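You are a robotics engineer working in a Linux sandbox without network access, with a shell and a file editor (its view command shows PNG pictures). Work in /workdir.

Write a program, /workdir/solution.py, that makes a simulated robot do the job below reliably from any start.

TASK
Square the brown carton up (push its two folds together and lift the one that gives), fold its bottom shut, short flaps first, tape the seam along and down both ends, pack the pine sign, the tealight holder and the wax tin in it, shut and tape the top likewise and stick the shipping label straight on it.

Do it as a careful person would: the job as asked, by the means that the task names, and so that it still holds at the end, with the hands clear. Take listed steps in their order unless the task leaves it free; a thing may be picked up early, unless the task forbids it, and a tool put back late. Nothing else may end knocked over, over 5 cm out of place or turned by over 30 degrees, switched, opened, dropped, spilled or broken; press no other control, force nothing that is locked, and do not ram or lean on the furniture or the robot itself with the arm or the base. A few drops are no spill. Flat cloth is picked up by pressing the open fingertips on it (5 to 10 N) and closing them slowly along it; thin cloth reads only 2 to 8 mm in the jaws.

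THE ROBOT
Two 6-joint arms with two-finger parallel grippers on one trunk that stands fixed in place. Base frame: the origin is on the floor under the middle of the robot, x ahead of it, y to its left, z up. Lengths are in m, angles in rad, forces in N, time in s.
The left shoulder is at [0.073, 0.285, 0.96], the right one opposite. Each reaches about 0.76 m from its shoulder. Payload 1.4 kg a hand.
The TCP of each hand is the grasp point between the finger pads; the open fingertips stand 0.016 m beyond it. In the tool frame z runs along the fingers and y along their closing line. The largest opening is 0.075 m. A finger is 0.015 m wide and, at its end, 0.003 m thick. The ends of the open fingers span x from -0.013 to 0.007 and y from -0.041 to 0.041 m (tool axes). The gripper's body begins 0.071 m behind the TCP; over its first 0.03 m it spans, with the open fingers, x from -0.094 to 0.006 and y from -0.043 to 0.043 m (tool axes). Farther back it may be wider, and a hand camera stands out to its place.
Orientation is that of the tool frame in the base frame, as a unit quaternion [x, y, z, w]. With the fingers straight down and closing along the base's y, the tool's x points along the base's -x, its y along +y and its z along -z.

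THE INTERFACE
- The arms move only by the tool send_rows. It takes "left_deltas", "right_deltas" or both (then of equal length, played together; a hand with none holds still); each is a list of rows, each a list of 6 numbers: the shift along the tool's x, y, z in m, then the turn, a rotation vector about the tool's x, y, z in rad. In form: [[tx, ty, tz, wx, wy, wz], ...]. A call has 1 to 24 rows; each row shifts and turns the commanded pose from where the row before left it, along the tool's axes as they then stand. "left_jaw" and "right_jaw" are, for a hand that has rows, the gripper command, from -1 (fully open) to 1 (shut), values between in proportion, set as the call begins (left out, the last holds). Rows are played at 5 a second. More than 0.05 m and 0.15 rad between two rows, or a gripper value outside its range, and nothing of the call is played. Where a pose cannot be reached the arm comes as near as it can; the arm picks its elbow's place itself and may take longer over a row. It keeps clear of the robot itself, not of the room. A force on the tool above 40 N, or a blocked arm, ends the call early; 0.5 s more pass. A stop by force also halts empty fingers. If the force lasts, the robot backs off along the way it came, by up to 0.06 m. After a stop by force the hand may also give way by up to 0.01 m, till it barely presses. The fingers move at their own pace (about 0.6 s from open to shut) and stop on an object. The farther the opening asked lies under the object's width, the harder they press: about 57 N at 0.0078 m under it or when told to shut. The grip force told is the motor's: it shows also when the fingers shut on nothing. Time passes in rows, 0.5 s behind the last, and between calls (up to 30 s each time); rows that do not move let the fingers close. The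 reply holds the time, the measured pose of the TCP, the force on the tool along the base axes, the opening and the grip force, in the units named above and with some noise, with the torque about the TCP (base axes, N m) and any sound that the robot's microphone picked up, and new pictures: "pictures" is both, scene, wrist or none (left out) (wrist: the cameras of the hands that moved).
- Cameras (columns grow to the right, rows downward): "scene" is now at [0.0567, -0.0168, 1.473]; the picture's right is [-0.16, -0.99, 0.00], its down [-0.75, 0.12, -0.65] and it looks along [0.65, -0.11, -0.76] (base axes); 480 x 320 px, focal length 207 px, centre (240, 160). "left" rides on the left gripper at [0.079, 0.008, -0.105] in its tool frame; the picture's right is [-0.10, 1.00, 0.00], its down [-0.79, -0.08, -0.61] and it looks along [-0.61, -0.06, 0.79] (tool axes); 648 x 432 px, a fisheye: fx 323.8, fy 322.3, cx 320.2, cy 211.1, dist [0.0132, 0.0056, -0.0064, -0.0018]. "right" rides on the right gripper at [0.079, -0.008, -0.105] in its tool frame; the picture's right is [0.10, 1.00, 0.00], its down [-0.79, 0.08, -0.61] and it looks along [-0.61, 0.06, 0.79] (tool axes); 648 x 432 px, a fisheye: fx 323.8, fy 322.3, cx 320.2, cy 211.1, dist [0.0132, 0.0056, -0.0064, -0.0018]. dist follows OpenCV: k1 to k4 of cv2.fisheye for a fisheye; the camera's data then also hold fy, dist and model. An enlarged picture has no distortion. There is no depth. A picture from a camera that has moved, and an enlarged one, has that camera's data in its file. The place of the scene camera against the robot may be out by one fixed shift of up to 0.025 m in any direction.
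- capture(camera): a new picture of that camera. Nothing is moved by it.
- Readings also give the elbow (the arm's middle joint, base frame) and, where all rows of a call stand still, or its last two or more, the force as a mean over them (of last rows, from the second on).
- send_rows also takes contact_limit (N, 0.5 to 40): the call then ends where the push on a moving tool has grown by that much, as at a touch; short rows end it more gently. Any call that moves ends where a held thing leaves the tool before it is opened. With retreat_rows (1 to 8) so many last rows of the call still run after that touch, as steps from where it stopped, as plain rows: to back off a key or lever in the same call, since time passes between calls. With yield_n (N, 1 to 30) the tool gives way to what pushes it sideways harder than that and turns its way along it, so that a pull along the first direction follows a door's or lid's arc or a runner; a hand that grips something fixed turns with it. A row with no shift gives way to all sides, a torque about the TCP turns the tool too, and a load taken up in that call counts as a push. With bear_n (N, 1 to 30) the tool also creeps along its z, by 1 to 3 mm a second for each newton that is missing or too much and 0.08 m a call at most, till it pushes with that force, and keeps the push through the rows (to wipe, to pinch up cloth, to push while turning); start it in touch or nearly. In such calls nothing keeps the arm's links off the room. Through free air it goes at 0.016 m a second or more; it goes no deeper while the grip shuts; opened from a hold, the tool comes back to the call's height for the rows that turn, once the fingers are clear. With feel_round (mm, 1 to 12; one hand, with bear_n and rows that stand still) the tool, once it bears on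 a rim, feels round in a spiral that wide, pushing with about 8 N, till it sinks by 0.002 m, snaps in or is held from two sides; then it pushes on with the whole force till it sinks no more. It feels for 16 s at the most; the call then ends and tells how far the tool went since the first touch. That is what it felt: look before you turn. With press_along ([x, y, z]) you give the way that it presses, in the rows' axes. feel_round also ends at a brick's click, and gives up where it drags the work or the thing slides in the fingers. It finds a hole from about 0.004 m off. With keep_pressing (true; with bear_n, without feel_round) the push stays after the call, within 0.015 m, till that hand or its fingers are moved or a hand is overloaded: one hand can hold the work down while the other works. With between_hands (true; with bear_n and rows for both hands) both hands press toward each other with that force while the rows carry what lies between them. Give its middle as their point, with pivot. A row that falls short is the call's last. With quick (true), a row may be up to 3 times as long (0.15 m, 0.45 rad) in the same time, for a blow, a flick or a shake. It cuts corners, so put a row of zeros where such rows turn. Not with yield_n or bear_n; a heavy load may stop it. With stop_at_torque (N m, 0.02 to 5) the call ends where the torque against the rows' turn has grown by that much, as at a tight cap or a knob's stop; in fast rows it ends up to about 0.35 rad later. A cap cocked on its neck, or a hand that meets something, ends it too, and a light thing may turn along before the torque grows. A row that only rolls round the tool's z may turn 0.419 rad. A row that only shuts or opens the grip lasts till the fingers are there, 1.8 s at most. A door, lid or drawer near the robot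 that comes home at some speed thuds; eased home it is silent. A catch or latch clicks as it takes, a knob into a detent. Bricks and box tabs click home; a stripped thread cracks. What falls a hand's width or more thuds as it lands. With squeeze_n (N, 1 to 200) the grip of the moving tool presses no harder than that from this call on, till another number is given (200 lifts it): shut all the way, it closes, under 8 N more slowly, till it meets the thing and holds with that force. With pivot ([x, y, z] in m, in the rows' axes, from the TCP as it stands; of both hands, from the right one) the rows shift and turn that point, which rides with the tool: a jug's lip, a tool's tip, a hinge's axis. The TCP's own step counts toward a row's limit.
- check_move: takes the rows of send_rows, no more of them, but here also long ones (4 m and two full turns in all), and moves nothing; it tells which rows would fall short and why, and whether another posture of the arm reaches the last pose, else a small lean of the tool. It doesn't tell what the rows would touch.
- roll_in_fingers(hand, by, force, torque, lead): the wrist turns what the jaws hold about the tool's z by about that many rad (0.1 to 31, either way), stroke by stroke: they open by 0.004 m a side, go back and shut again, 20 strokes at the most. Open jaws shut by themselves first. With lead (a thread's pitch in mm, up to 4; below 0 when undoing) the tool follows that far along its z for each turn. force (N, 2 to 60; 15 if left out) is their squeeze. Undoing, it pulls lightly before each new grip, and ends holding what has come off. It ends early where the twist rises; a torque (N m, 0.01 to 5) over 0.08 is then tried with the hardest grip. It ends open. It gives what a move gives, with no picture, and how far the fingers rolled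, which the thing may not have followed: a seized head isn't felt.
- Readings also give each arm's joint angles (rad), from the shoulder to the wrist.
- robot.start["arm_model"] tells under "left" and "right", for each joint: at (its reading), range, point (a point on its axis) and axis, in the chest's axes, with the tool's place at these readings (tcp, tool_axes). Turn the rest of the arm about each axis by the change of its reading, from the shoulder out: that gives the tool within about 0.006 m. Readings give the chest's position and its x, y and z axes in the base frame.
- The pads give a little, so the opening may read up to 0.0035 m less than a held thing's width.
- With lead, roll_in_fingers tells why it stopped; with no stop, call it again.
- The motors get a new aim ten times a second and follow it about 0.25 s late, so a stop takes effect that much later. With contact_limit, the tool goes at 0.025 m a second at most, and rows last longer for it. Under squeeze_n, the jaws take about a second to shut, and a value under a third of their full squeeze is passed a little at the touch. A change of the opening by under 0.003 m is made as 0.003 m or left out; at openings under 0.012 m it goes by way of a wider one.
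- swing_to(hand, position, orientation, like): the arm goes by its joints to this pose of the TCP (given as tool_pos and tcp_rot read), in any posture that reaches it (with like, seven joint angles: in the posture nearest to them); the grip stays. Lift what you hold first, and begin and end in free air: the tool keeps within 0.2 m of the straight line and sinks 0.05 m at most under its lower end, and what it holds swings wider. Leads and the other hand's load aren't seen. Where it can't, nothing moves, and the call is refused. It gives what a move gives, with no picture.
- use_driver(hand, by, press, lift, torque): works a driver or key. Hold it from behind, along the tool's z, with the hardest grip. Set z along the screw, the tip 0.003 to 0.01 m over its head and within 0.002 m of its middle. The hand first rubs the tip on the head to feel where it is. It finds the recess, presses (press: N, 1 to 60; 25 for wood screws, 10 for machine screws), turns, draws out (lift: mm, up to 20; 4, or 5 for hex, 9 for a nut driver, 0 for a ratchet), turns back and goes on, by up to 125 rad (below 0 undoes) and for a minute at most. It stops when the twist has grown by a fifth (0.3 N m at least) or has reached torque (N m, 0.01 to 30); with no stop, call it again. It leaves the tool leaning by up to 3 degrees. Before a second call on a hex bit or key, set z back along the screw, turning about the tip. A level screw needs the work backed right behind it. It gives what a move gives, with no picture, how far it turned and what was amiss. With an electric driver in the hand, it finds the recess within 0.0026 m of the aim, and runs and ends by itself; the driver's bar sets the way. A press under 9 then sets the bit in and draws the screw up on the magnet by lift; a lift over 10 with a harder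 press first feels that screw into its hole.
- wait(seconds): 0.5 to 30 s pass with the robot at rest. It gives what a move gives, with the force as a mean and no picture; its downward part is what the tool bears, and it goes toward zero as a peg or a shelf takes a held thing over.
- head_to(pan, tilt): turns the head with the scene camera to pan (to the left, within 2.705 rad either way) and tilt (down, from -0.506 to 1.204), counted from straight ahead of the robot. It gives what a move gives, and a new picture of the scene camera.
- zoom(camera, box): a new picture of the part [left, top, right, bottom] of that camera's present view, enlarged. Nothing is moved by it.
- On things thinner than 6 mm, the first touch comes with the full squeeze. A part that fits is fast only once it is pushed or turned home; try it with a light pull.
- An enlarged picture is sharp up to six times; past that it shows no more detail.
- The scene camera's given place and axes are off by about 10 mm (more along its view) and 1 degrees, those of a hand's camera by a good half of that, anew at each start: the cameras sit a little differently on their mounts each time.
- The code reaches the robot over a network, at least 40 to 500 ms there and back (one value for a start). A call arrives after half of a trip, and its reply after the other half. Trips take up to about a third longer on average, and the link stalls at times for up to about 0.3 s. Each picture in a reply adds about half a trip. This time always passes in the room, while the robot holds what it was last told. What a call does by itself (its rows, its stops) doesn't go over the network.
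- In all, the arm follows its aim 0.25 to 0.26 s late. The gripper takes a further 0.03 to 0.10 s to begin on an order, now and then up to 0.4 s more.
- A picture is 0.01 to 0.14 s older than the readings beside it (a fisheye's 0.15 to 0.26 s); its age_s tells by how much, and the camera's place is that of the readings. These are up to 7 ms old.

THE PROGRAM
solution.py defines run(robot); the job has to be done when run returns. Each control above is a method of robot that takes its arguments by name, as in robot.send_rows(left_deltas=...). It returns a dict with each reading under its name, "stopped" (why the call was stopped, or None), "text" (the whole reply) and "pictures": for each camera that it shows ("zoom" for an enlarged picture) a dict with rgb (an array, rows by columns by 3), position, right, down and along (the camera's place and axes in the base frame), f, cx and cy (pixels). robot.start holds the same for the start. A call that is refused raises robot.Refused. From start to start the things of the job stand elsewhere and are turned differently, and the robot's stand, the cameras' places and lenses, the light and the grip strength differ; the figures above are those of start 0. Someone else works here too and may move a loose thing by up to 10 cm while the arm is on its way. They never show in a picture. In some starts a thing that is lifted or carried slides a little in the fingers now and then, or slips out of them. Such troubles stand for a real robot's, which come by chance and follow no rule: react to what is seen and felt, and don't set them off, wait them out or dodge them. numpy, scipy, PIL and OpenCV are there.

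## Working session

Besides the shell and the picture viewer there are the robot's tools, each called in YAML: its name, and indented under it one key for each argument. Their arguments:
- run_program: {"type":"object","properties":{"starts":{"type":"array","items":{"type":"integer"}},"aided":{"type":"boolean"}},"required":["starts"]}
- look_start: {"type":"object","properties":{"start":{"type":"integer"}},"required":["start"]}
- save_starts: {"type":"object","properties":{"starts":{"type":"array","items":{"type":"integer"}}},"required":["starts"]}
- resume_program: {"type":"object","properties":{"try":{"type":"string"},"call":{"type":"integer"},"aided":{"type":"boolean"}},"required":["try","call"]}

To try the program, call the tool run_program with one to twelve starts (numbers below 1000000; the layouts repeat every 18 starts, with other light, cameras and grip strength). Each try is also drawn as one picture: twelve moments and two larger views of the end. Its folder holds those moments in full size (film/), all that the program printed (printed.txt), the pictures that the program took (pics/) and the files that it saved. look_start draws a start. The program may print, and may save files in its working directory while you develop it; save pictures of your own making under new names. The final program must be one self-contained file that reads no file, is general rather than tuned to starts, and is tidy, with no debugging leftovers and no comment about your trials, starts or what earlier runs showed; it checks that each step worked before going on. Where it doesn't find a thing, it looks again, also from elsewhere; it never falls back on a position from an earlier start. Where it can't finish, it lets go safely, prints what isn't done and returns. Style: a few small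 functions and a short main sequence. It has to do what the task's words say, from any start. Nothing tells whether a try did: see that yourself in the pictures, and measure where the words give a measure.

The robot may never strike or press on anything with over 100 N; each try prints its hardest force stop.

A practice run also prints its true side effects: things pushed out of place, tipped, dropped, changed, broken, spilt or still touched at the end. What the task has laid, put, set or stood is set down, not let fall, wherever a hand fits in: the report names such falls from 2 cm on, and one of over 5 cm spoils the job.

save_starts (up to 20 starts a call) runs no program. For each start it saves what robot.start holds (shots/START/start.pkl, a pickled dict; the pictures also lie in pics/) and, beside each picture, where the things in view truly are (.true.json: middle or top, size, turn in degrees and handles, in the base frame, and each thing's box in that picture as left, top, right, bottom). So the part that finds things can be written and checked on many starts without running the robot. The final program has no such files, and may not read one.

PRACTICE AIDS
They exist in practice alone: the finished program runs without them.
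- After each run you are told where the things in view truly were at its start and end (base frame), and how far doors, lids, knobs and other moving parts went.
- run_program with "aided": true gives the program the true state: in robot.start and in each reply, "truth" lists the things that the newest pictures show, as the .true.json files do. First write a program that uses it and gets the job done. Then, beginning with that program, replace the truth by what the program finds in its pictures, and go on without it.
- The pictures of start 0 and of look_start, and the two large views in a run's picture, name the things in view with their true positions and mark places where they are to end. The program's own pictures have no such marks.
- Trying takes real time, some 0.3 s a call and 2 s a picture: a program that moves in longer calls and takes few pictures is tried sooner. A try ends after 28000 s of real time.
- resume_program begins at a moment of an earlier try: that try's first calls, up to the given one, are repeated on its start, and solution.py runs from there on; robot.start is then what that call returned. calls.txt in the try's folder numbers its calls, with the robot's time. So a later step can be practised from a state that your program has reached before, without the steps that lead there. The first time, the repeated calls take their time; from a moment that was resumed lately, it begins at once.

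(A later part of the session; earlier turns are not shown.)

```bash
cd /workdir && cat src/d_head.py src/e_square.py
```

```text
class Eyes:
    """The head camera, and what is known of the things on the table."""

    def __init__(self, robot, arms):
        self.robot, self.arms, self.things = robot, arms, arms.things
        self.mount, self.whole, self.site = np.zeros(6), None, None
        self.box, self.or_else, self.lying_gun, self.gun_places = Carton(on_table([0.4, 0]), 0, LYING, FLAT), [], None, {}

    def hidden(self, with_load=True):
        return np.vstack([self.arms.body(hand)[:None if with_load else BODY_BALLS] for hand in SIDE])

    def overview(self):
        self.whole = View(self.robot.head_to(pan=0, tilt=1.0)['pictures']['scene'], self.mount, None, self.hidden())
        return self.whole

    def look(self, point, size, with_load=True):
        """An enlarged picture that reaches size up and down from a point."""
        half = min(160, size * self.whole.focal / ((point - self.whole.eye) @ self.whole.axes[:, 2])) * np.array([1.5, 1])
        middle = np.clip(self.whole.project(point), half, [480, 320] - half)
        reply = self.robot.zoom(camera='scene', box=[int(v) for v in (*(middle - half), *(middle + half))])
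        return View(reply['pictures']['zoom'], self.mount, self.whole, self.hidden(with_load))

    def board(self, name, size, colour, near, swing):
        middle = self.whole.peak(colour, BOARD, 0.22, near, (0.28, 0.32))
        view, shape = self.look(middle, 0.24), slab(size, TABLE)
        x = fit(view, shape, colour, [*middle[:2], 0], 0.08, swing)
        if view.quality(shape(x), colour)[1] > 0.08:
            self.things[name] = standing(x, size, TABLE)
        expect(name in self.things, f'the {name} is not found')
        return view, shape, x

    def take_stock(self):
        """Find everything anew; gives the sights that the camera can be checked by."""
        self.overview()
        sights = [self.board('black board', BLACK_BOARD, 'black', (0.5, 0.38), 30),
                  self.board('red board', RED_BOARD, 'maroon', (0.45, -0.4), 90),
                  self.find_carton(self.whole.peak('card', TABLE + 0.03, 0.25, (0.42, 0), (0.25, 0.4)))]
        middle, board = self.box.middle, self.things['black board']
        self.things['feeder'] = Block(board.middle + board.axes @ [0.083, 0.072, 0.045], board.axes, np.array([0.069, 0.06, 0.0375]))
        self.things['leaflet'] = leaflet(fit(self.whole, leaflet_shape, 'grey', [middle[0] + 0.2, middle[1], 0], 0.13, 5))
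        self.gun()
        return sights

    def survey(self):
        """Find the things, and how the camera sits: by the things' sizes, the robot's own plate and its fingertips."""
        self.mount[0] -= plate_offset(self.overview())
        self.mount = calibrate(self.take_stock() + [(self.whole, plate_shape, ZERO)], self.mount)
        self.whole.remount(self.mount)
        self.mount[:2] += self.fingertip_offset()[:2] * [0.5, 1]
        self.arms.park()
        self.take_stock()

    def fingertip_offset(self):
        middle, offsets = np.array([np.clip(self.box.foot[0] - 0.03, 0.33, 0.44), self.box.middle[1], TABLE + 0.1]), []

        def pose(hand, tilt, toward):
            return Pose(middle + 0.04 * SIDE[hand] * LEFT, leaning(hand, self.box._replace(yaw=0), tilt, toward, 180))

        self.arms.travel(opening=0, **{hand: pose(hand, *best(lambda *style: min(0.03, self.arms.room(**{hand: [pose(hand, *style)]})),
                                                               (25, 33, 41), (45, 60, 75))) for hand in SIDE})
        self.arms.grip(left=0, right=0)
        view = self.look(middle, 0.09)
        for hand in SIDE:
            tip = self.arms.where(hand)
            pixel = fingertip(view, tip, self.arms.reading(hand)[1][:, 2])
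            offsets += [] if pixel is None else [tip - view.at_height(pixel, tip[2])]
        return np.mean(offsets or [ZERO], 0)

    def foresee(self, **changes):
        self.box = self.box._replace(**changes)
        self.things['carton'] = self.box.block()

    def shows_carton(self, view, box):
        shown, edges, colour = view.quality(solid(box.faces()), 'card')
        return shown > 0.25 and edges > 0.13 and colour > 0.25

    def carton(self, **changes):
        """The carton, looked for where it should be after the given changes, and then around there."""
        self.foresee(**changes)
        view = self.look(self.box.block().middle, 0.19)
        box = fit_carton(view, self.box)
        if np.abs(np.subtract(box.flaps, self.box.flaps)).max() > 25:
            box = fit_carton(view, box._replace(skew=self.box.skew))
        if self.shows_carton(view, box):
            self.foresee(**box._asdict())
        else:
            self.find_carton(self.box.middle)
        self.or_else = []
        return self.box

    def find_carton(self, middle):
        """Look for the carton in a wide picture, in each of the ways that it may lie."""
        view, found = self.look(middle, 0.27), []
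        for box in (self.box, *self.or_else):
            for skew in (FLAT, 32, 54, 83) if box.turns == LYING else (90,):
                guess = box._replace(foot=on_table(middle), skew=skew)
                found.append(fit_carton(view, guess._replace(foot=2 * guess.foot - on_table(guess.middle)), 0.11, 40))
            found.append(fit_carton(view, box))
        box = max(found, key=lambda box: view.merit(solid(box.faces()), 'card'))
        expect(self.shows_carton(view, box), 'the carton is not found')
        self.box = box
        self.foresee()
        return view, lambda x: solid(box._replace(foot=on_table(x), yaw=x[2], skew=FLAT).faces()), carton_numbers(box)[:3]

    def good(self, name):
        """One of the goods, looked for around where it was, then all over the right half of the table."""
        board = self.things['red board']
        was, (colour, swing) = self.things.get(name, board), COLOUR_AND_SWING[name]
        for middle, reach in ((was.middle, 0.11), (board.middle, 0.2), (board.middle + 0.25 * LEFT, 0.2)):
            view = self.look(middle, reach + 0.05)
            x = fit(view, good_shape(name, BOARD), colour, [*middle[:2], yaw_of(was.axes[:, 0])], reach, swing)
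            foot = BOARD if board.gap(on_table(x) + 0.005 * UP) < 0 else TABLE
            x = fit(view, good_shape(name, foot), colour, x, 0.016, min(swing, 5))
            shown, edges, coloured = view.quality(good_shape(name, foot)(x), colour)  # DEV overlay(view, '%s q%.2f %.2f %.2f' % (name, shown, edges, coloured), good_shape(name, foot)(x))
            if shown > 0.3 and edges > 0.15 and coloured > 0.5:
                self.things[name] = standing(x, GOODS[name], foot)
                return self.things[name]
        raise Trouble(f'the {name} is not found')

    def label(self):
        """The label on its feeder; its x points away from the robot."""
        was, shape = self.things.get('label', self.things['feeder']), slab(LABEL, LABEL_HEIGHT)
        view = self.look(was.middle, 0.15)
        x = fit(view, shape, 'white', [*view.peak('white', LABEL_HEIGHT, 0.07, was.middle, (0.11, 0.11))[:2], yaw_of(was.axes[:, 0])], 0.024, 15)
        shown, edges, coloured = view.quality(shape(x), 'white')  # DEV overlay(view, 'label q%.2f %.2f %.2f' % (shown, edges, coloured), shape(x)); print('label', x)
        expect(shown > 0.3 and edges > 0.15 and coloured > 0.5, 'the label is not found')
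        self.things['label'] = standing(x, LABEL, LABEL_HEIGHT)
        return self.things['label']

    def held_label(self, tcp, axes):
        """The middle of the hanging label's free end, and the way that it points."""
        view, edge = self.look(tcp + 0.05 * axes[:, 2], 0.11, with_load=False), tcp - 0.004 * axes[:, 2]
        x = np.array([*edge[:2], yaw_of(axes[:, 2]), edge[2], 0, -np.degrees(np.arcsin(axes[2, 2])), 20])
        x = view.search(hanging_label, x, view.paint('white'), 0.02, 10, 0.004)[0]
        x = view.refine(hanging_label, x, [0.01, 0.01, 4, 0.003, 3, 5, 10], (8, 6, 3, 2))
        shown, edges, coloured = view.quality(hanging_label(x), 'white')  # DEV overlay(view, 'held q%.2f %.2f %.2f' % (shown, edges, coloured), hanging_label(x)); print('held label', x, self.th().get('shipping label'))
        expect(edges > 0.15 and coloured > 0.4, 'the label is not seen in the hand')
        start, run = hanging_label(x)[1][-1]
        return start + run / 2, x[2]

    def stuck_label(self, place):
        """By how much the label that lies near a place on the carton is askew."""
        view, shape = self.look(place, 0.12), slab(LABEL, place[2] - 0.002)
        x = fit(view, shape, 'white', [*place[:2], self.box.yaw + 90], 0.04, 20)  # DEV overlay(view, 'stuck q%.2f %.2f %.2f' % view.quality(shape(x), 'white'), shape(x)); print('stuck', np.round(1000 * (x[:2] - place[:2])), round(x[2] - 90 - self.box.yaw, 1), self.th().get('shipping label'))
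        expect(view.quality(shape(x), 'white')[2] > 0.5, 'the label is not on the carton')
        return x[2] - 90 - self.box.yaw

    def foresee_gun(self, gun):
        self.lying_gun, self.things['gun'] = gun, gun.block()

    def gun(self):
        """The lying gun, looked for where it should be and by its red hub."""
        def shape(x):
            return gun_shape(lying_gun(x))

        board = self.things['black board'].middle
        view = self.look(board, 0.22)
        found = [fit(view, shape, 'red', [*view.peak('red', BOARD + 0.055, 0.075, board, (0.28, 0.28))[:2], 0], 0.009, 180)]
        if self.lying_gun:
            roll = self.lying_gun.roller + self.lying_gun.axes @ ROLL
            known = np.array([*roll[:2], yaw_of(self.lying_gun.axes[:, 0])])
            found += [known, fit(view, shape, 'red', known, 0.012, 5)]
        x = max(found, key=lambda x: view.merit(shape(x), 'red'))
        expect(view.quality(shape(x), 'red')[1] > 0.14, 'the tape gun is not found')
        self.foresee_gun(lying_gun(x))
        return self.lying_gun

    def held_gun(self, guess):
        view = self.look(guess.roller + guess.axes @ [-0.1, 0.03, 0], 0.14, with_load=False)
        gun = fit_held_gun(view, guess, self.arms.where('left', ZERO))
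        expect(view.quality(gun_shape(gun), 'red')[1] > 0.1, 'the tape gun is not seen in the hand')
        return gun


# ---------------------------------------------------------------- squaring up


def aimed(box, ahead=0, aside=0, spin=0):
    """Fingers down, then pointed ahead and to the left by so many degrees."""
    return box.axes @ turn(AHEAD, aside) @ turn(LEFT, -ahead) @ down(spin)


def approach(arms, look, poses, **how):
    """Bring hands to their poses before a thing, and follow it if it has been moved meanwhile."""
    thing = look()
    for limit in (0.015, 0.02, 0.025, 0.025):
        goals = poses(thing)
        arms.travel(**goals, **how)
        thing = look()
        if all(norm(pose.point - goals[hand].point) < limit for hand, pose in poses(thing).items()):
            return thing
    raise Trouble('it does not stay in its place')


def board_gaps(arms, box):
    corners = box.corners() * [1, 1, 0] + (TABLE + 0.007) * UP
    return [arms.things[name].gap(corners).min() for name in ('black board', 'red board', 'leaflet')]


def fold_room(arms, box):
    """How much room the flat carton has, and the hands on the table beside its folds."""
    beside = box.foot + np.outer([HALF_LENGTH + 0.03, -0.295], box.along) + 0.007 * UP
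    gaps = [arms.things[name].gap(beside).min() for name in ('black board', 'red board')]
    hand = Pose(beside[0] - 0.017 * box.along - 0.012 * box.across, aimed(box, 0, -22))
    return min(0.015, *gaps, *board_gaps(arms, box), arms.room(['carton'], left=[hand]) + 0.01)


def lay_out(arms, eyes):
    """Drag the flat carton to the nearest place where both folds are free and in easy reach."""
    def hands(box, height=0.0, force=0.0):
        axes = {hand: aimed(box, np.interp(box.foot[0], [0.33, 0.45], [3, 18]), -15 * SIDE[hand]) for hand in SIDE}
        return {hand: Pose(box.foot + ahead * box.across + s * box.along + (0.008 + height) * UP, axes[hand], -force * UP)
                for hand, s in (('left', 0.05), ('right', -0.2))}

    def at(x, y):
        return box._replace(foot=on_table([x, y]), yaw=0)

    box = eyes.box
    goal = at(*best(lambda *place: fold_room(arms, at(*place)) - 0.02 * norm(at(*place).foot - eyes.site),
                    eyes.site[0] + np.arange(-0.01, 0.05, 0.01), np.arange(-0.1, 0.15, 0.005)))
    ahead = max(0, 0.335 - min(box.foot[0], goal.foot[0]))
    for _ in range(4):
        if abs(box.foot[0] - goal.foot[0]) < 0.03 and abs(box.yaw) < 9 and fold_room(arms, box) > fold_room(arms, goal) - 0.008:
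            return
        box = approach(arms, eyes.carton, lambda box: hands(box, 0.035), opening=0)
        arms.move(step=0.012, rest=1, **in_step(hands(box), hands(box, 0, 8), hands(goal, 0, 8)))
        for _ in range(2):
            for hand in SIDE:
                arms.trim(hand, AHEAD, LEFT)
            arms.move(rest=1, **hands(goal, 0, 8))
        arms.move(step=0.015, **in_step(hands(goal, 0, 2), hands(goal, 0.05)))
        box = eyes.carton(foot=goal.foot, yaw=0)


def push_folds(arms, eyes, slant):
    """Push the two folds together and lift the one that gives, till the carton leans the other way.
    Lying flat, it opens only when pushed just between its layers: one right finger rests on the table,
    and the hand's slant sets the edge of the other at that height."""
    def hands(box, skew, force=0.0, lean=22, out=0.0, height=0.0, press=0.0):
        box = box._replace(foot=box.foot - 0.012 * box.across)
        fixed, gives = box.foot + HALF_LENGTH * box.along + CARD * UP, box.fold(skew)
        way, ahead = unit(gives - fixed), np.interp(skew, [20, 70], [0, 12])
        return dict(left=Pose(fixed + out * box.along + (level['left'] + height) * UP, aimed(box, ahead, -lean),
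                              force * way * [1, 1, 0.3] - press * UP, TIP - 0.003 * LEFT),
                    right=Pose(gives - out * box.along + (level['right'] + height) * UP, aimed(box, ahead, slant),
                               -force * way - press * UP, TIP + 0.0065 * LEFT))

    def push(*stages, rest=2):
        arms.move(step=0.006, rest=rest, **in_step(*(hands(box, *stage) for stage in stages)))
        return norm(arms.where('left') - arms.where('right'))

    def release(skew, lean):
        arms.move(step=0.012, **in_step(*(hands(box, a, 0, lean) for a in np.linspace(skew, start, 5)), hands(box, start, 0, lean, 0.025, 0.05)))

    flat = eyes.box.skew < 15
    start, slant, level = (FLAT, slant, dict(left=0, right=0)) if flat else (eyes.box.skew, 10, dict(left=0, right=-0.02))
    box = approach(arms, eyes.carton, lambda box: hands(box, start, 0, 22, 0.013, 0.03), opening=dict(left=0, right=0.007))
    push((start, 0, 22, 0.013, -0.007), rest=1)
    level = {hand: level[hand] - 0.007 - arms.lag(hand)[2] * (flat or hand == 'left') for hand in SIDE}  # DEV print('level', level, arms.gap('right'))
    span = push((start, 0, 22, 0.013, 0, 2.5 * flat), (start, 0, 22, -0.003, 0, 2.5 * flat), (start, 5, 22, -0.003, 0, 2.5 * flat))
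    for skew, force, least, most in ((FLAT, 9, -1, 0.012), (9, 12, -1, 0.012), (11, 17, -1, 0.012), (13, 20, -1, 0.012), (28, 19, 0.004, 0.03), (45, 13, 0.006, 1)) if flat else ((start, 8, -1, 1), (max(45, start), 11, -1, 1)):
        span, before = push((skew, force)), span  # DEV log(arms, 'span %d %d %.1f %.1f %s %s' % (skew, force, 1000 * span, 1000 * (before - span), fmt(1000 * arms.lag('left')), fmt(1000 * arms.lag('right'))))
        if not least < before - span < most:
            push((skew, 6))
            return release(skew, 22)
    box = eyes.carton(skew=45)
    push((60, 8))
    box = box._replace(foot=box.foot + min(0, -0.09 - box.foot[1]) * box.along)
    push((62, 6))
    box = eyes.carton(foot=box.foot + arms.lag('right') * [0, -1, 0], skew=62)
    level['left'] = arms.where('left')[2] - TABLE - CARD
    push((65, 6), (78, 5, 28), (90, 4, 35), (100, 4, 42), (110, 4, 50), (124, 4, 55), rest=15)
    start = 60
    release(124, 45)
    eyes.foresee(skew=75)


def press_over(arms, eyes):
    """Lean the carton over as far as its folds go, from where it springs back to square.
    The right fingers sit astride the upper fold and bear down on it, so that the carton does not slide."""
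    def astride(box, skew, force=0.0, rest=90):
        slant, moment = np.interp(skew, [60, 139], [40, 20]), 0.55 * np.clip((skew - rest) / 48, 0, 1)
        push = (moment / 0.15 + force * cos(skew)) / sin(skew) * box.along - force * UP
        point = box.fold(skew) + (0.04 * sin(skew + slant) - CARD) / sin(skew) * box.along + CARD * UP
        return Pose(point, aimed(box, 8, slant), push if force else ZERO, TIP + 0.02 * LEFT)

    def stop(box, out=0.0, height=0.0, force=0.0):
        return Pose(box.foot + (HALF_LENGTH + CARD + out) * box.along + (0.006 + height) * UP, aimed(box, 10, -48), -force * box.along)

    box = approach(arms, eyes.carton, lambda box: dict(left=stop(box, 0.02, 0.02), right=astride(box, box.skew).back(0.055)), opening=dict(left=0, right=0.04))
    arms.move(step=0.007, rest=1, left=stop(box, 0.002), right=astride(box, box.skew).back(-0.002))
    arms.move(step=0.007, **in_step(*(dict(left=stop(box, 0, 0, 1), right=astride(box, skew, 6, box.skew)) for skew in np.linspace(box.skew, 105, 4))))
    arms.move(step=0.015, left=[stop(box, 0.05, 0.02), stop(box, 0.11, 0.05)])
    arms.move(step=0.007, rest=10, right=[astride(box, skew, 6, box.skew) for skew in (115, 127, 139)])
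    arms.move(step=0.01, right=[astride(box, skew, 5) for skew in (125, 112, 104)] + [astride(box, 96), astride(box, 92).back(0.07)])
    eyes.foresee(skew=90)


def square_up(arms, eyes):
    for slant in (38, 33, 43, 38, 28, 48, 35, 41, 38):
        skew = eyes.carton().skew
        if abs(skew - 90) < 4:
            return
        if skew < 15:
            lay_out(arms, eyes)
        if skew < 55:
            push_folds(arms, eyes, slant)
        else:
            press_over(arms, eyes)
    raise Trouble('the carton is not square')
```

```bash
cd /workdir && cat src/f_turn.py src/g_flaps.py src/y_flow.py
```

```text
# ---------------------------------------------------------------- moving and tipping the carton


def leaning(hand, box, tilt, toward, spin=0):
    """Fingers at the hand's end of the carton: tilted from level toward ahead (0) or down (90), and spun about their length."""
    inward, lean = -SIDE[hand] * box.along, cos(toward) * box.across - sin(toward) * UP
    return frame(cos(tilt) * inward + sin(tilt) * lean, lean) @ yawed(spin)


def touching(point, normal, axes, force=0.0):
    """The leading edge of the fingertips on a surface, pressing on it."""
    return Pose(point, axes, -force * normal, np.array([np.interp(normal @ axes[:, 0], [-0.1, 0.1], [0.005, -0.011]), 0, 0.015]))


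def on_end(hand, box, point, style, out=0.0, force=0.0):
    """The open jaws astride the end wall's edge: one finger's pad on that wall, across from a point in the carton's middle plane."""
    outward, pad = SIDE[hand] * box.along, np.array([-0.003, -0.0375 * sin(style[2]), 0.016])
    return Pose(point + (HALF_LENGTH + CARD + out) * outward, leaning(hand, box, *style), -force * outward, pad)


def shift(arms, eyes, foot, yaw):
    """Take the carton between the hands, just off the table, and bring it to a place."""
    def hand_at(hand, box, style, out=0.0, force=0.0, lift=0.0):
        return on_end(hand, box, box.middle + (lift + (0.045 if box.turns in (LYING, LYING_TAPED) else 0.022)) * UP, style, out, force)

    def hands(box, *how):
        return {hand: hand_at(hand, box, styles[hand], *how) for hand in SIDE}

    def room(hand, style):
        return min(0.012, arms.room(['carton'], 0.075, **{hand: [hand_at(hand, b, style, 0.03) for b in (box, goal)]}))

    box = eyes.box
    goal, squeeze = box._replace(foot=foot, yaw=yaw), 4 if box.turns == LYING else 7
    styles = {hand: best(lambda *style: room(hand, style), (30, 38), (70, 85, 58), (90, -90)) for hand in SIDE}  # DEV print(styles, [round(float(room(h, styles[h])), 3) for h in SIDE])
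    box = approach(arms, eyes.carton, lambda box: hands(box, 0.045), opening=0.075)
    arms.move(step=0.01, rest=1, **hands(box, 0.012))
    for hand in SIDE:
        arms.trim(hand, box.across, UP)
    arms.move(step=0.007, rest=1, **in_step(hands(box, -0.003), hands(box, 0, squeeze)))
    way = [box._replace(foot=box.foot + k * (foot - box.foot), yaw=box.yaw + k * (yaw - box.yaw)) for k in (0, 0.33, 0.67, 1)]
    arms.move(step=0.012, rest=1, **in_step(*(hands(b, 0, squeeze, 0.016) for b in way)))
    for hand in SIDE:
        arms.trim(hand, goal.across)
    arms.move(step=0.006, rest=1, **hands(goal, 0, squeeze, -0.002))
    arms.move(step=0.012, **in_step(hands(goal), hands(goal, 0.02), hands(goal, 0.06, 0, 0.015)))
    eyes.foresee(foot=foot, yaw=yaw)


def slide(arms, eyes, foot, yaw):
    """Bring the carton to a place, unless it is there."""
    for _ in range(4):
        box = eyes.carton()
        if norm(box.foot - foot) < 0.025 and abs(box.yaw - yaw) < 6:
            return
        shift(arms, eyes, foot, yaw)
    raise Trouble('the carton does not stay where it is brought')


def on_upper_flap(box, site, style, angle, lift=0.0):
    """The left hand on the lying carton's upper flap, as the carton rises by angle on its far edge and comes to the site."""
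    aside, tilt, flip = style
    k, beyond = np.interp(angle, [25, 72], [0, 1]), LONG_HINGE + (CARD if box.taped else FLAP)
    axes = yawed((1 - k) * box.yaw)
    pivot = (1 - k) * (box.foot + beyond * box.across) + k * (site - (HALF_WIDTH + CARD) * AHEAD)
    edge = pivot + axes @ turn(LEFT, angle) @ [-LONG_HINGE - FLAP - beyond, aside, 2 * HALF_WIDTH + 1.5 * CARD] + lift * UP
    inward, along, normal = (axes @ turn(LEFT, np.interp(angle, [0, 25, 72, 90], [38, 38, 90, 95]))).T
    fingers = sin(tilt) * inward - cos(tilt) * along
    return Pose(edge + 0.026 * inward, frame(fingers, flip * np.cross(normal, fingers)))


def rising_style(arms, box, site):
    """The best way to stand the carton up from where it lies, and the room that it leaves."""
    def room(*style):
        way = [on_upper_flap(box, site, style, angle, 0.01) for angle in (0, 25, 50, 72, 90)]
        return min(0.02, arms.room(['carton'], 0.04, left=[way[0].back(0.06), *way]))

    style = best(room, (0.035, 0.055), (40, 30), (1, -1))
    return style, room(*style)


def lying_site(arms, eyes, box):
    """The nearest place where the lying carton leaves the left hand room at its open end."""
    def at(x, y, yaw):
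        return box._replace(foot=on_table([x, y]), yaw=yaw)

    def merit(*place):
        black, red, leaflet = board_gaps(arms, at(*place))
        room = min(0.012, black + 0.005, red, leaflet + 0.004, rising_style(arms, at(*place), eyes.site)[1])
        return room - 0.02 * norm(at(*place).foot - box.foot) - 0.00005 * abs(place[2] - box.yaw)

    return at(*best(merit, eyes.site[0] + np.arange(-0.02, 0.07, 0.02), eyes.site[1] + np.arange(-0.12, 0.01, 0.03), (0, -10, -20)))


def stand_up(arms, eyes):
    """Hook the lying carton's upper flap, pinch it as the carton rises on its far edge, and stand it on that end."""
    def pinch(box, *how):
        return on_upper_flap(box, eyes.site, style, *how)

    arms.park('right')
    style = rising_style(arms, eyes.carton(), eyes.site)[0]  # DEV print(rising_style(arms, eyes.box, eyes.site))
    box = approach(arms, eyes.carton, lambda box: dict(left=pinch(box, 0, 0.008).back(0.06)), opening=0.065)
    arms.move(step=0.012, rest=1, left=pinch(box, 0, 0.005))
    arms.grip(left=0.024)
    arms.move(step=0.012, left=[pinch(box, angle) for angle in (8, 16, 22)])
    arms.move(rest=3, opening=0, left=pinch(box, 25))
    expect(0.0005 < arms.gap('left') < 0.008, 'the flap is not between the fingers')
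    stood = Carton(eyes.site, 0, box.turns + 1)
    eyes.or_else = [box, stood]
    arms.move(step=0.015, rest=1, left=[pinch(box, *how) for how in ((35, 0.01), (47, 0.02), (60, 0.02), (72, 0.025))])
    arms.trim('left')
    arms.move(step=0.008, rest=1, left=[pinch(box, *how) for how in ((78, 0.012), (84, 0.003), (90, -0.005))])
    arms.grip(left=0.04)
    arms.move(step=0.02, left=[pinch(box, 90, lift) for lift in (0.02, 0.07)])
    eyes.foresee(**stood._asdict())


def lay_down(arms, eyes, foot):
    """Lift the taped carton by its ends, turn it onto its far side and set it down."""
    def hand_at(hand, box, style, k, lift=0.0, out=0.0, force=0.0):
        start, end = box.middle - 0.04 * box.across + 0.015 * UP, foot + 0.015 * AHEAD + (HALF_WIDTH + CARD + 0.04) * UP
        return on_end(hand, box, start + k * (end - start) + lift * UP, np.add(style, [0, 62 * k, 0]), out, force)

    def hands(box, *how):
        return {hand: hand_at(hand, box, styles[hand], *how) for hand in SIDE}

    def room(hand, style):
        way = [hand_at(hand, box, style, *how) for how in ((0, 0, 0.04), (0, 0), (0.5, 0.05), (1, 0.03), (1, -0.005), (1, 0, 0.04))]
        return min(0.012, arms.room(['carton'], 0.075, **{hand: way}))

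    box = eyes.carton()
    styles = {hand: best(lambda *style: room(hand, style), (26, 32), (35, 45, 25), (90, -90)) for hand in SIDE}  # DEV print(styles, [round(float(room(h, styles[h])), 3) for h in SIDE])
    box = approach(arms, eyes.carton, lambda box: hands(box, 0, 0, 0.045), opening=0.075)
    arms.move(step=0.01, rest=1, **hands(box, 0, 0, 0.012))
    for hand in SIDE:
        arms.trim(hand, box.across, UP)
    arms.move(step=0.006, rest=2, **in_step(hands(box, 0, 0, -0.004), hands(box, 0, 0, 0, 9)))
    eyes.or_else = [box, box._replace(foot=foot, turns=LYING_TAPED)]
    arms.move(step=0.008, **in_step(*(hands(box, k, lift, 0, 9) for k, lift in ((0.1, 0.025), (0.3, 0.05), (0.55, 0.062), (0.8, 0.06), (1, 0.045)))))
    arms.move(step=0.005, rest=1, **hands(box, 1, -0.008, 0, 6))
    arms.move(step=0.012, **in_step(hands(box, 1), hands(box, 1, 0.005, 0.05)))
    eyes.foresee(foot=foot, turns=LYING_TAPED)


def turn_to(arms, eyes, turns):
    for _ in range(8):
        box = eyes.carton()
        if box.turns == turns:
            return
        if box.turns == LYING and abs(box.skew - 90) > 6:
            square_up(arms, eyes)
        elif box.turns == BOTTOM_UP:
            place = lying_site(arms, eyes, box._replace(turns=LYING_TAPED, yaw=0))
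            slide(arms, eyes, on_table([eyes.site[0], place.foot[1]]), 0)
            lay_down(arms, eyes, place.foot)
        else:
            place = lying_site(arms, eyes, box)
            if rising_style(arms, box, eyes.site)[1] < min(0.011, rising_style(arms, place, eyes.site)[1]) - 0.005:
                shift(arms, eyes, place.foot, place.yaw)
            else:
                stand_up(arms, eyes)
    raise Trouble('the carton does not turn over')


def choose_site(arms, box):
    """Where the carton is to stand: in easy reach, clear of the leaflet, and with room for the right hand."""
    def merit(x, y):
        black, red, leaflet = np.min([board_gaps(arms, Carton(on_table([x, y]), yaw, UPRIGHT)) for yaw in (0, TAPING_YAW)], 0)
        return min(black, 0.02) + 2 * min(leaflet, 0.03) + 0.1 * min(red, 0.15) - 0.2 * abs(y - 0.03) - 0.1 * abs(x - 0.38)

    nearest = max(0.32, box.corners()[:, 0].min() + 0.085)
    return on_table(best(merit, nearest + np.arange(0, 0.07, 0.01), np.arange(-0.08, 0.12, 0.01)))


# ---------------------------------------------------------------- the flaps

TAPING_YAW = -27


def on_flap(box, flap, angle, reach, out=0.0):
    """A point on a flap's outer face with the flap folded in by angle, the way to its free edge, and its normal."""
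    side = 1 if flap in (NEAR, RIGHT_END) else -1
    if flap in (NEAR, FAR):
        inward, hinge = side * box.across, LONG_HINGE * UP - side * HALF_WIDTH * box.across
    else:
        inward, hinge = side * yawed(box.skew - 90) @ box.along, SHORT_HINGE * UP - side * HALF_LENGTH * box.along
    edgeward, normal = cos(angle) * UP + sin(angle) * inward, sin(angle) * UP - cos(angle) * inward
    return box.middle + hinge - CARD / 2 * inward + reach * edgeward + (0.002 + out) * normal, edgeward, normal


def ease_short_flaps(arms, eyes, foot, bends):
    """Pinch both short flaps, bring the carton to a place by them, square, and bend their stiff creases outward:
    pushed in unbent, they would fold the carton flat again."""
    def pinch(hand, box, angle, height=0.0):
        point, edgeward, normal = on_flap(box, LEFT_END if hand == 'left' else RIGHT_END, angle, 0.047, -0.002)
        across = SIDE[hand] * np.cross(normal, edgeward)
        edgeward = cos(max(angle, 0)) * edgeward + sin(max(angle, 0)) * normal
        return Pose(point + height * edgeward, frame(sin(ahead) * across - cos(ahead) * edgeward, -across))

    def hands(box, angle=None, height=0.0):
        return {hand: pinch(hand, box, box.flaps[flap] if angle is None else angle, height) for hand, flap in (('left', LEFT_END), ('right', RIGHT_END))}

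    ahead = np.interp(max(eyes.carton().foot[0], foot[0]), [0.33, 0.45], [18, 35])
    box = approach(arms, eyes.carton, lambda box: hands(box, None, 0.055), opening=0.05)
    arms.reach(**hands(box))
    arms.grip(left=0, right=0)
    expect(all(0.0005 < arms.gap(hand) < 0.008 for hand in SIDE), 'a short flap is not between the fingers')
    way = [box._replace(foot=box.foot + k * (foot - box.foot), yaw=(1 - k) * box.yaw, skew=box.skew + k * (90 - box.skew)) for k in (0.33, 0.67, 1)]
    arms.move(step=0.012, **in_step(*map(hands, way)))
    arms.move(step=0.006, rest=2, **in_step(*(hands(way[-1], angle, -0.004) for angle in np.linspace(0, bends[0], 5))))
    arms.move(step=0.008, rest=1, **in_step(*(hands(way[-1], angle) for angle in np.linspace(*bends, 5))))
    arms.grip(left=0.03, right=0.03)
    arms.move(step=0.015, **hands(way[-1], bends[1], 0.06))
    eyes.foresee(foot=foot, yaw=0, skew=90, flaps=(*box.flaps[:2], min(bends[1], 0), min(bends[1], 0)))


def fold_short_flaps(arms, eyes):
    """Bend both short flaps right down into the carton, so that they stay down when let go.
    At first the fingers are spread, which keeps the end walls square."""
    def finger(hand, box, angle, force=0.0, out=0.0):
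        point, _, normal = on_flap(box, LEFT_END if hand == 'left' else RIGHT_END, angle, np.interp(angle, [90, 150], [0.055, 0.045]), out)
        tilt = np.interp(angle, [0, 25, 45, 90, 135, 150, 180], [22, 28, 36, 50, 58, 64, 89])
        return touching(point, normal, leaning(hand, box._replace(yaw=box.yaw + box.skew - 90), tilt, 90), force)

    def hands(box, *how):
        return {hand: finger(hand, box, *how) for hand in SIDE}

    for _ in range(3):
        box = eyes.carton()
        if min(box.flaps[LEFT_END], box.flaps[RIGHT_END]) > 88:
            return
        start = min(box.flaps[LEFT_END], box.flaps[RIGHT_END], 45)
        box = approach(arms, eyes.carton, lambda box: hands(box, start, 0, 0.025), opening=0.06)
        arms.reach(**hands(box, start, 0, 0.004))
        box = box._replace(yaw=box.yaw + (box.skew - 90) / 2, skew=90)
        arms.move(step=0.03, **in_step(*(hands(box, a, force) for a, force in zip(np.linspace(start + 15, 65, 3), (2.5, 5, 4)))))
        arms.move(step=0.01, opening=0, **in_step(*(hands(box, a, 3) for a in range(75, 151, 15))))
        for hand in SIDE:
            arms.move(step=0.01, rest=2, **{hand: [finger(hand, box, a, 4) for a in (165, 178)]})
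            arms.move(step=0.012, **{hand: [finger(hand, box, a, 3) for a in (165, 150)]})
        arms.move(step=0.015, **in_step(*(hands(box, a) for a in (135, 120, 105, 90, 75)), hands(box, 45, 0, 0.035)))
        eyes.foresee(yaw=box.yaw, skew=90, flaps=(0, 0, 97, 97))
    raise Trouble('the short flaps do not stay down')


def on_seam(hand, box, along, across, force=0.0, height=0.0, toward=90):
    point = box.top + along * box.along + across * box.across + height * UP
    return Pose(point, leaning(hand, box, 45, toward), -force * UP, np.array([0.003, 0, 0.016]))


def tow(arms, eyes, yaw):
    """Pinch the standing carton's far flap and slide the carton to its site by it. Gives the hand's pose by the flap's angle."""
    def pinch(box, angle, force=ZERO, lift=0.0):
        point = on_flap(box, FAR, angle, 0.058 + lift, -0.002)[0] - 0.045 * box.along
        return Pose(point, turn(box.along, -angle) @ leaning('right', box, tilt, 90), force, ZERO)

    tilt = np.interp(max(eyes.box.foot[0], eyes.site[0]), [0.37, 0.45], [42, 28])
    held = box = approach(arms, eyes.carton, lambda box: dict(right=pinch(box, box.flaps[FAR], lift=0.045)), opening=0.05)
    arms.reach(right=pinch(box, box.flaps[FAR]))
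    arms.grip(right=0)
    expect(0.0005 < arms.gap('right') < 0.008, 'the far flap is not between the fingers')
    for _ in range(4):
        held = held._replace(foot=held.foot + eyes.site - box.foot, yaw=held.yaw + yaw - box.yaw)
        arms.move(step=0.012, rest=1, right=pinch(held, held.flaps[FAR], -2 * UP))
        box = eyes.carton(foot=eyes.site, yaw=yaw)
        if norm(box.foot - eyes.site) < 0.012 and abs(box.yaw - yaw) < 3:
            return functools.partial(pinch, held)
    raise Trouble('the carton does not follow the hand')


def fold_long_flaps(arms, eyes):
    """Fold the near flap while the right hand steadies the carton by the far one, then that; the right hand keeps both shut."""
    def finger(hand, box, angle, force=0.0, out=0.0, reach=0.062, height=0.0):
        point, _, normal = on_flap(box, NEAR if hand == 'left' else FAR, angle, reach, out + 0.004 * cos(angle) ** 2)
        along, toward = (np.interp(angle, [30, 75], [0, 0.02]), 45 + angle / 4) if hand == 'left' else (-0.04, 85)
        return Pose(point + along * box.along + height * UP, leaning(hand, box, 42, toward), -force * normal, np.array([0, 0, 0.016]))

    def fold(hand, flap, stages):
        for angle, force in stages:
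            steady = dict(right=pinch(25, -4 * UP - force * cos(angle) * box.across)) if hand == 'left' else {}
            arms.move(step=0.008, rest=1, **{hand: finger(hand, box, angle, force)}, **steady)
            arms.trim(hand, on_flap(box, flap, angle, 0)[1])

    pinch = tow(arms, eyes, TAPING_YAW)
    arms.travel(left=finger('left', eyes.box, 0, 0, 0.025, height=0.04), opening=0)
    arms.move(step=0.008, right=[pinch(angle, -5 * UP) for angle in (15, 30, 45)])
    arms.move(step=0.008, rest=1, left=finger('left', eyes.box, 0, 0, 0.02), right=pinch(25, -4 * UP))
    box = eyes.carton(flaps=(eyes.box.flaps[NEAR], 25, 90, 90))
    arms.move(step=0.008, rest=1, left=finger('left', box, 0))
    arms.trim('left', UP, box.along)
    fold('left', NEAR, ((15, 5), (30, 8), (45, 7), (60, 6), (75, 5), (90, 8)))
    arms.move(step=0.01, right=[pinch(55, -2 * UP), pinch(40)])
    arms.move(rest=2, opening=0.045, right=pinch(30))
    arms.move(step=0.015, right=pinch(25, lift=0.05))
    box = eyes.carton(flaps=(90, 25, 90, 90))
    arms.move(step=0.012, opening=0, right=[finger('right', box, 25, 0, *how) for how in ((0.02, 0.105), (0.02, 0.08), (0.012,))])
    fold('right', FAR, ((45, 4), (60, 5), (75, 6), (90, 8)))
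    arms.move(step=0.008, rest=1, left=on_seam('left', box, 0.025, -0.018, 10, toward=68), right=on_seam('right', box, -0.04, 0.012, 10))
    for along, force, opening in ((-0.05, 10, 0), (-0.062, 12, 0.046), (-0.075, 15, 0.046)):
        arms.trim('right', box.across, box.along)
        arms.move(step=0.006, rest=1, opening=opening, right=on_seam('right', box, along, 0.012 * (opening == 0), force))
    arms.withdraw('left', by=0.08)
    expect(min(eyes.carton(flaps=SHUT).flaps[:2]) > 80, 'the long flaps are not shut')




# ---------------------------------------------------------------- the job


def look_round(arms, eyes):
    arms.park()
    eyes.survey()
    eyes.site = choose_site(arms, eyes.box)
    eyes.gun_places = dict(home=eyes.lying_gun, stand=gun_stand(arms))
    for name in GOODS:
        eyes.good(name)


def ease_bottom(arms, eyes):
    ease_short_flaps(arms, eyes, eyes.site, (-45, -6))


STEPS = [('finding the things', look_round),
         ('laying the tape gun aside', move_gun, 'stand'),
         ('squaring the carton up', square_up),
         ('standing it bottom up', turn_to, BOTTOM_UP),
         ('easing the short bottom flaps', ease_bottom),
         ('folding the short bottom flaps', fold_short_flaps),
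         ('shutting and taping the bottom', seal),
         ('turning the carton upright', turn_to, UPRIGHT),
         ('opening it wide', open_up),
         *((f'packing the {name}', pack, name) for name in GOODS),
         ('folding the short top flaps', fold_short_flaps),
         ('shutting and taping the top', seal),
         ('putting the tape gun back', move_gun, 'home'),
         ('sticking the label on', stick_label)]
TRIES = 4


def let_go(arms, eyes):
    """Ease off, put back what is carried and take both hands out of the way."""
    for hand, arm in arms.arm.items():
        arm.bias = ZERO
        if arm.origin is None or arms.gap(hand) < 0.01:
            arm.take()
    pinching = {hand: 0.03 for hand, arm in arms.arm.items() if arm.origin is None and arm.opening < 0.0005 < arms.gap(hand)}
    with contextlib.suppress(Trouble):
        arms.move(rest=3, opening=pinching, **{hand: Pose(arms.where(hand, TIP), arms.reading(hand)[1]) for hand in SIDE})
    for hand, arm in arms.arm.items():
        for _ in range(4):
            with contextlib.suppress(Trouble):
                arms.withdraw(hand)
            if arms.things['carton'].gap(arms.where(hand)) > 0.02:
                break
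        if arm.origin is not None:
            arms.move(step=0.015, **{hand: arms.aim(hand).moved(0.06 * UP)})
            arms.set_down(hand, arm.origin, 0.075)
    arms.park()


def attempt(arms, eyes, title, step, *what):
    """Do a step; after trouble, let go, look at everything anew and try it again. Tells whether it is done."""
    for count in range(TRIES):
        try:
            if count:
                let_go(arms, eyes)
                eyes.take_stock()
            step(arms, eyes, *what)
            return True
        except (Trouble, arms.robot.Refused) as trouble:
            print(f'Trouble {title}: {trouble}')  # DEV troubled(arms, eyes, title, trouble)
    return False
```

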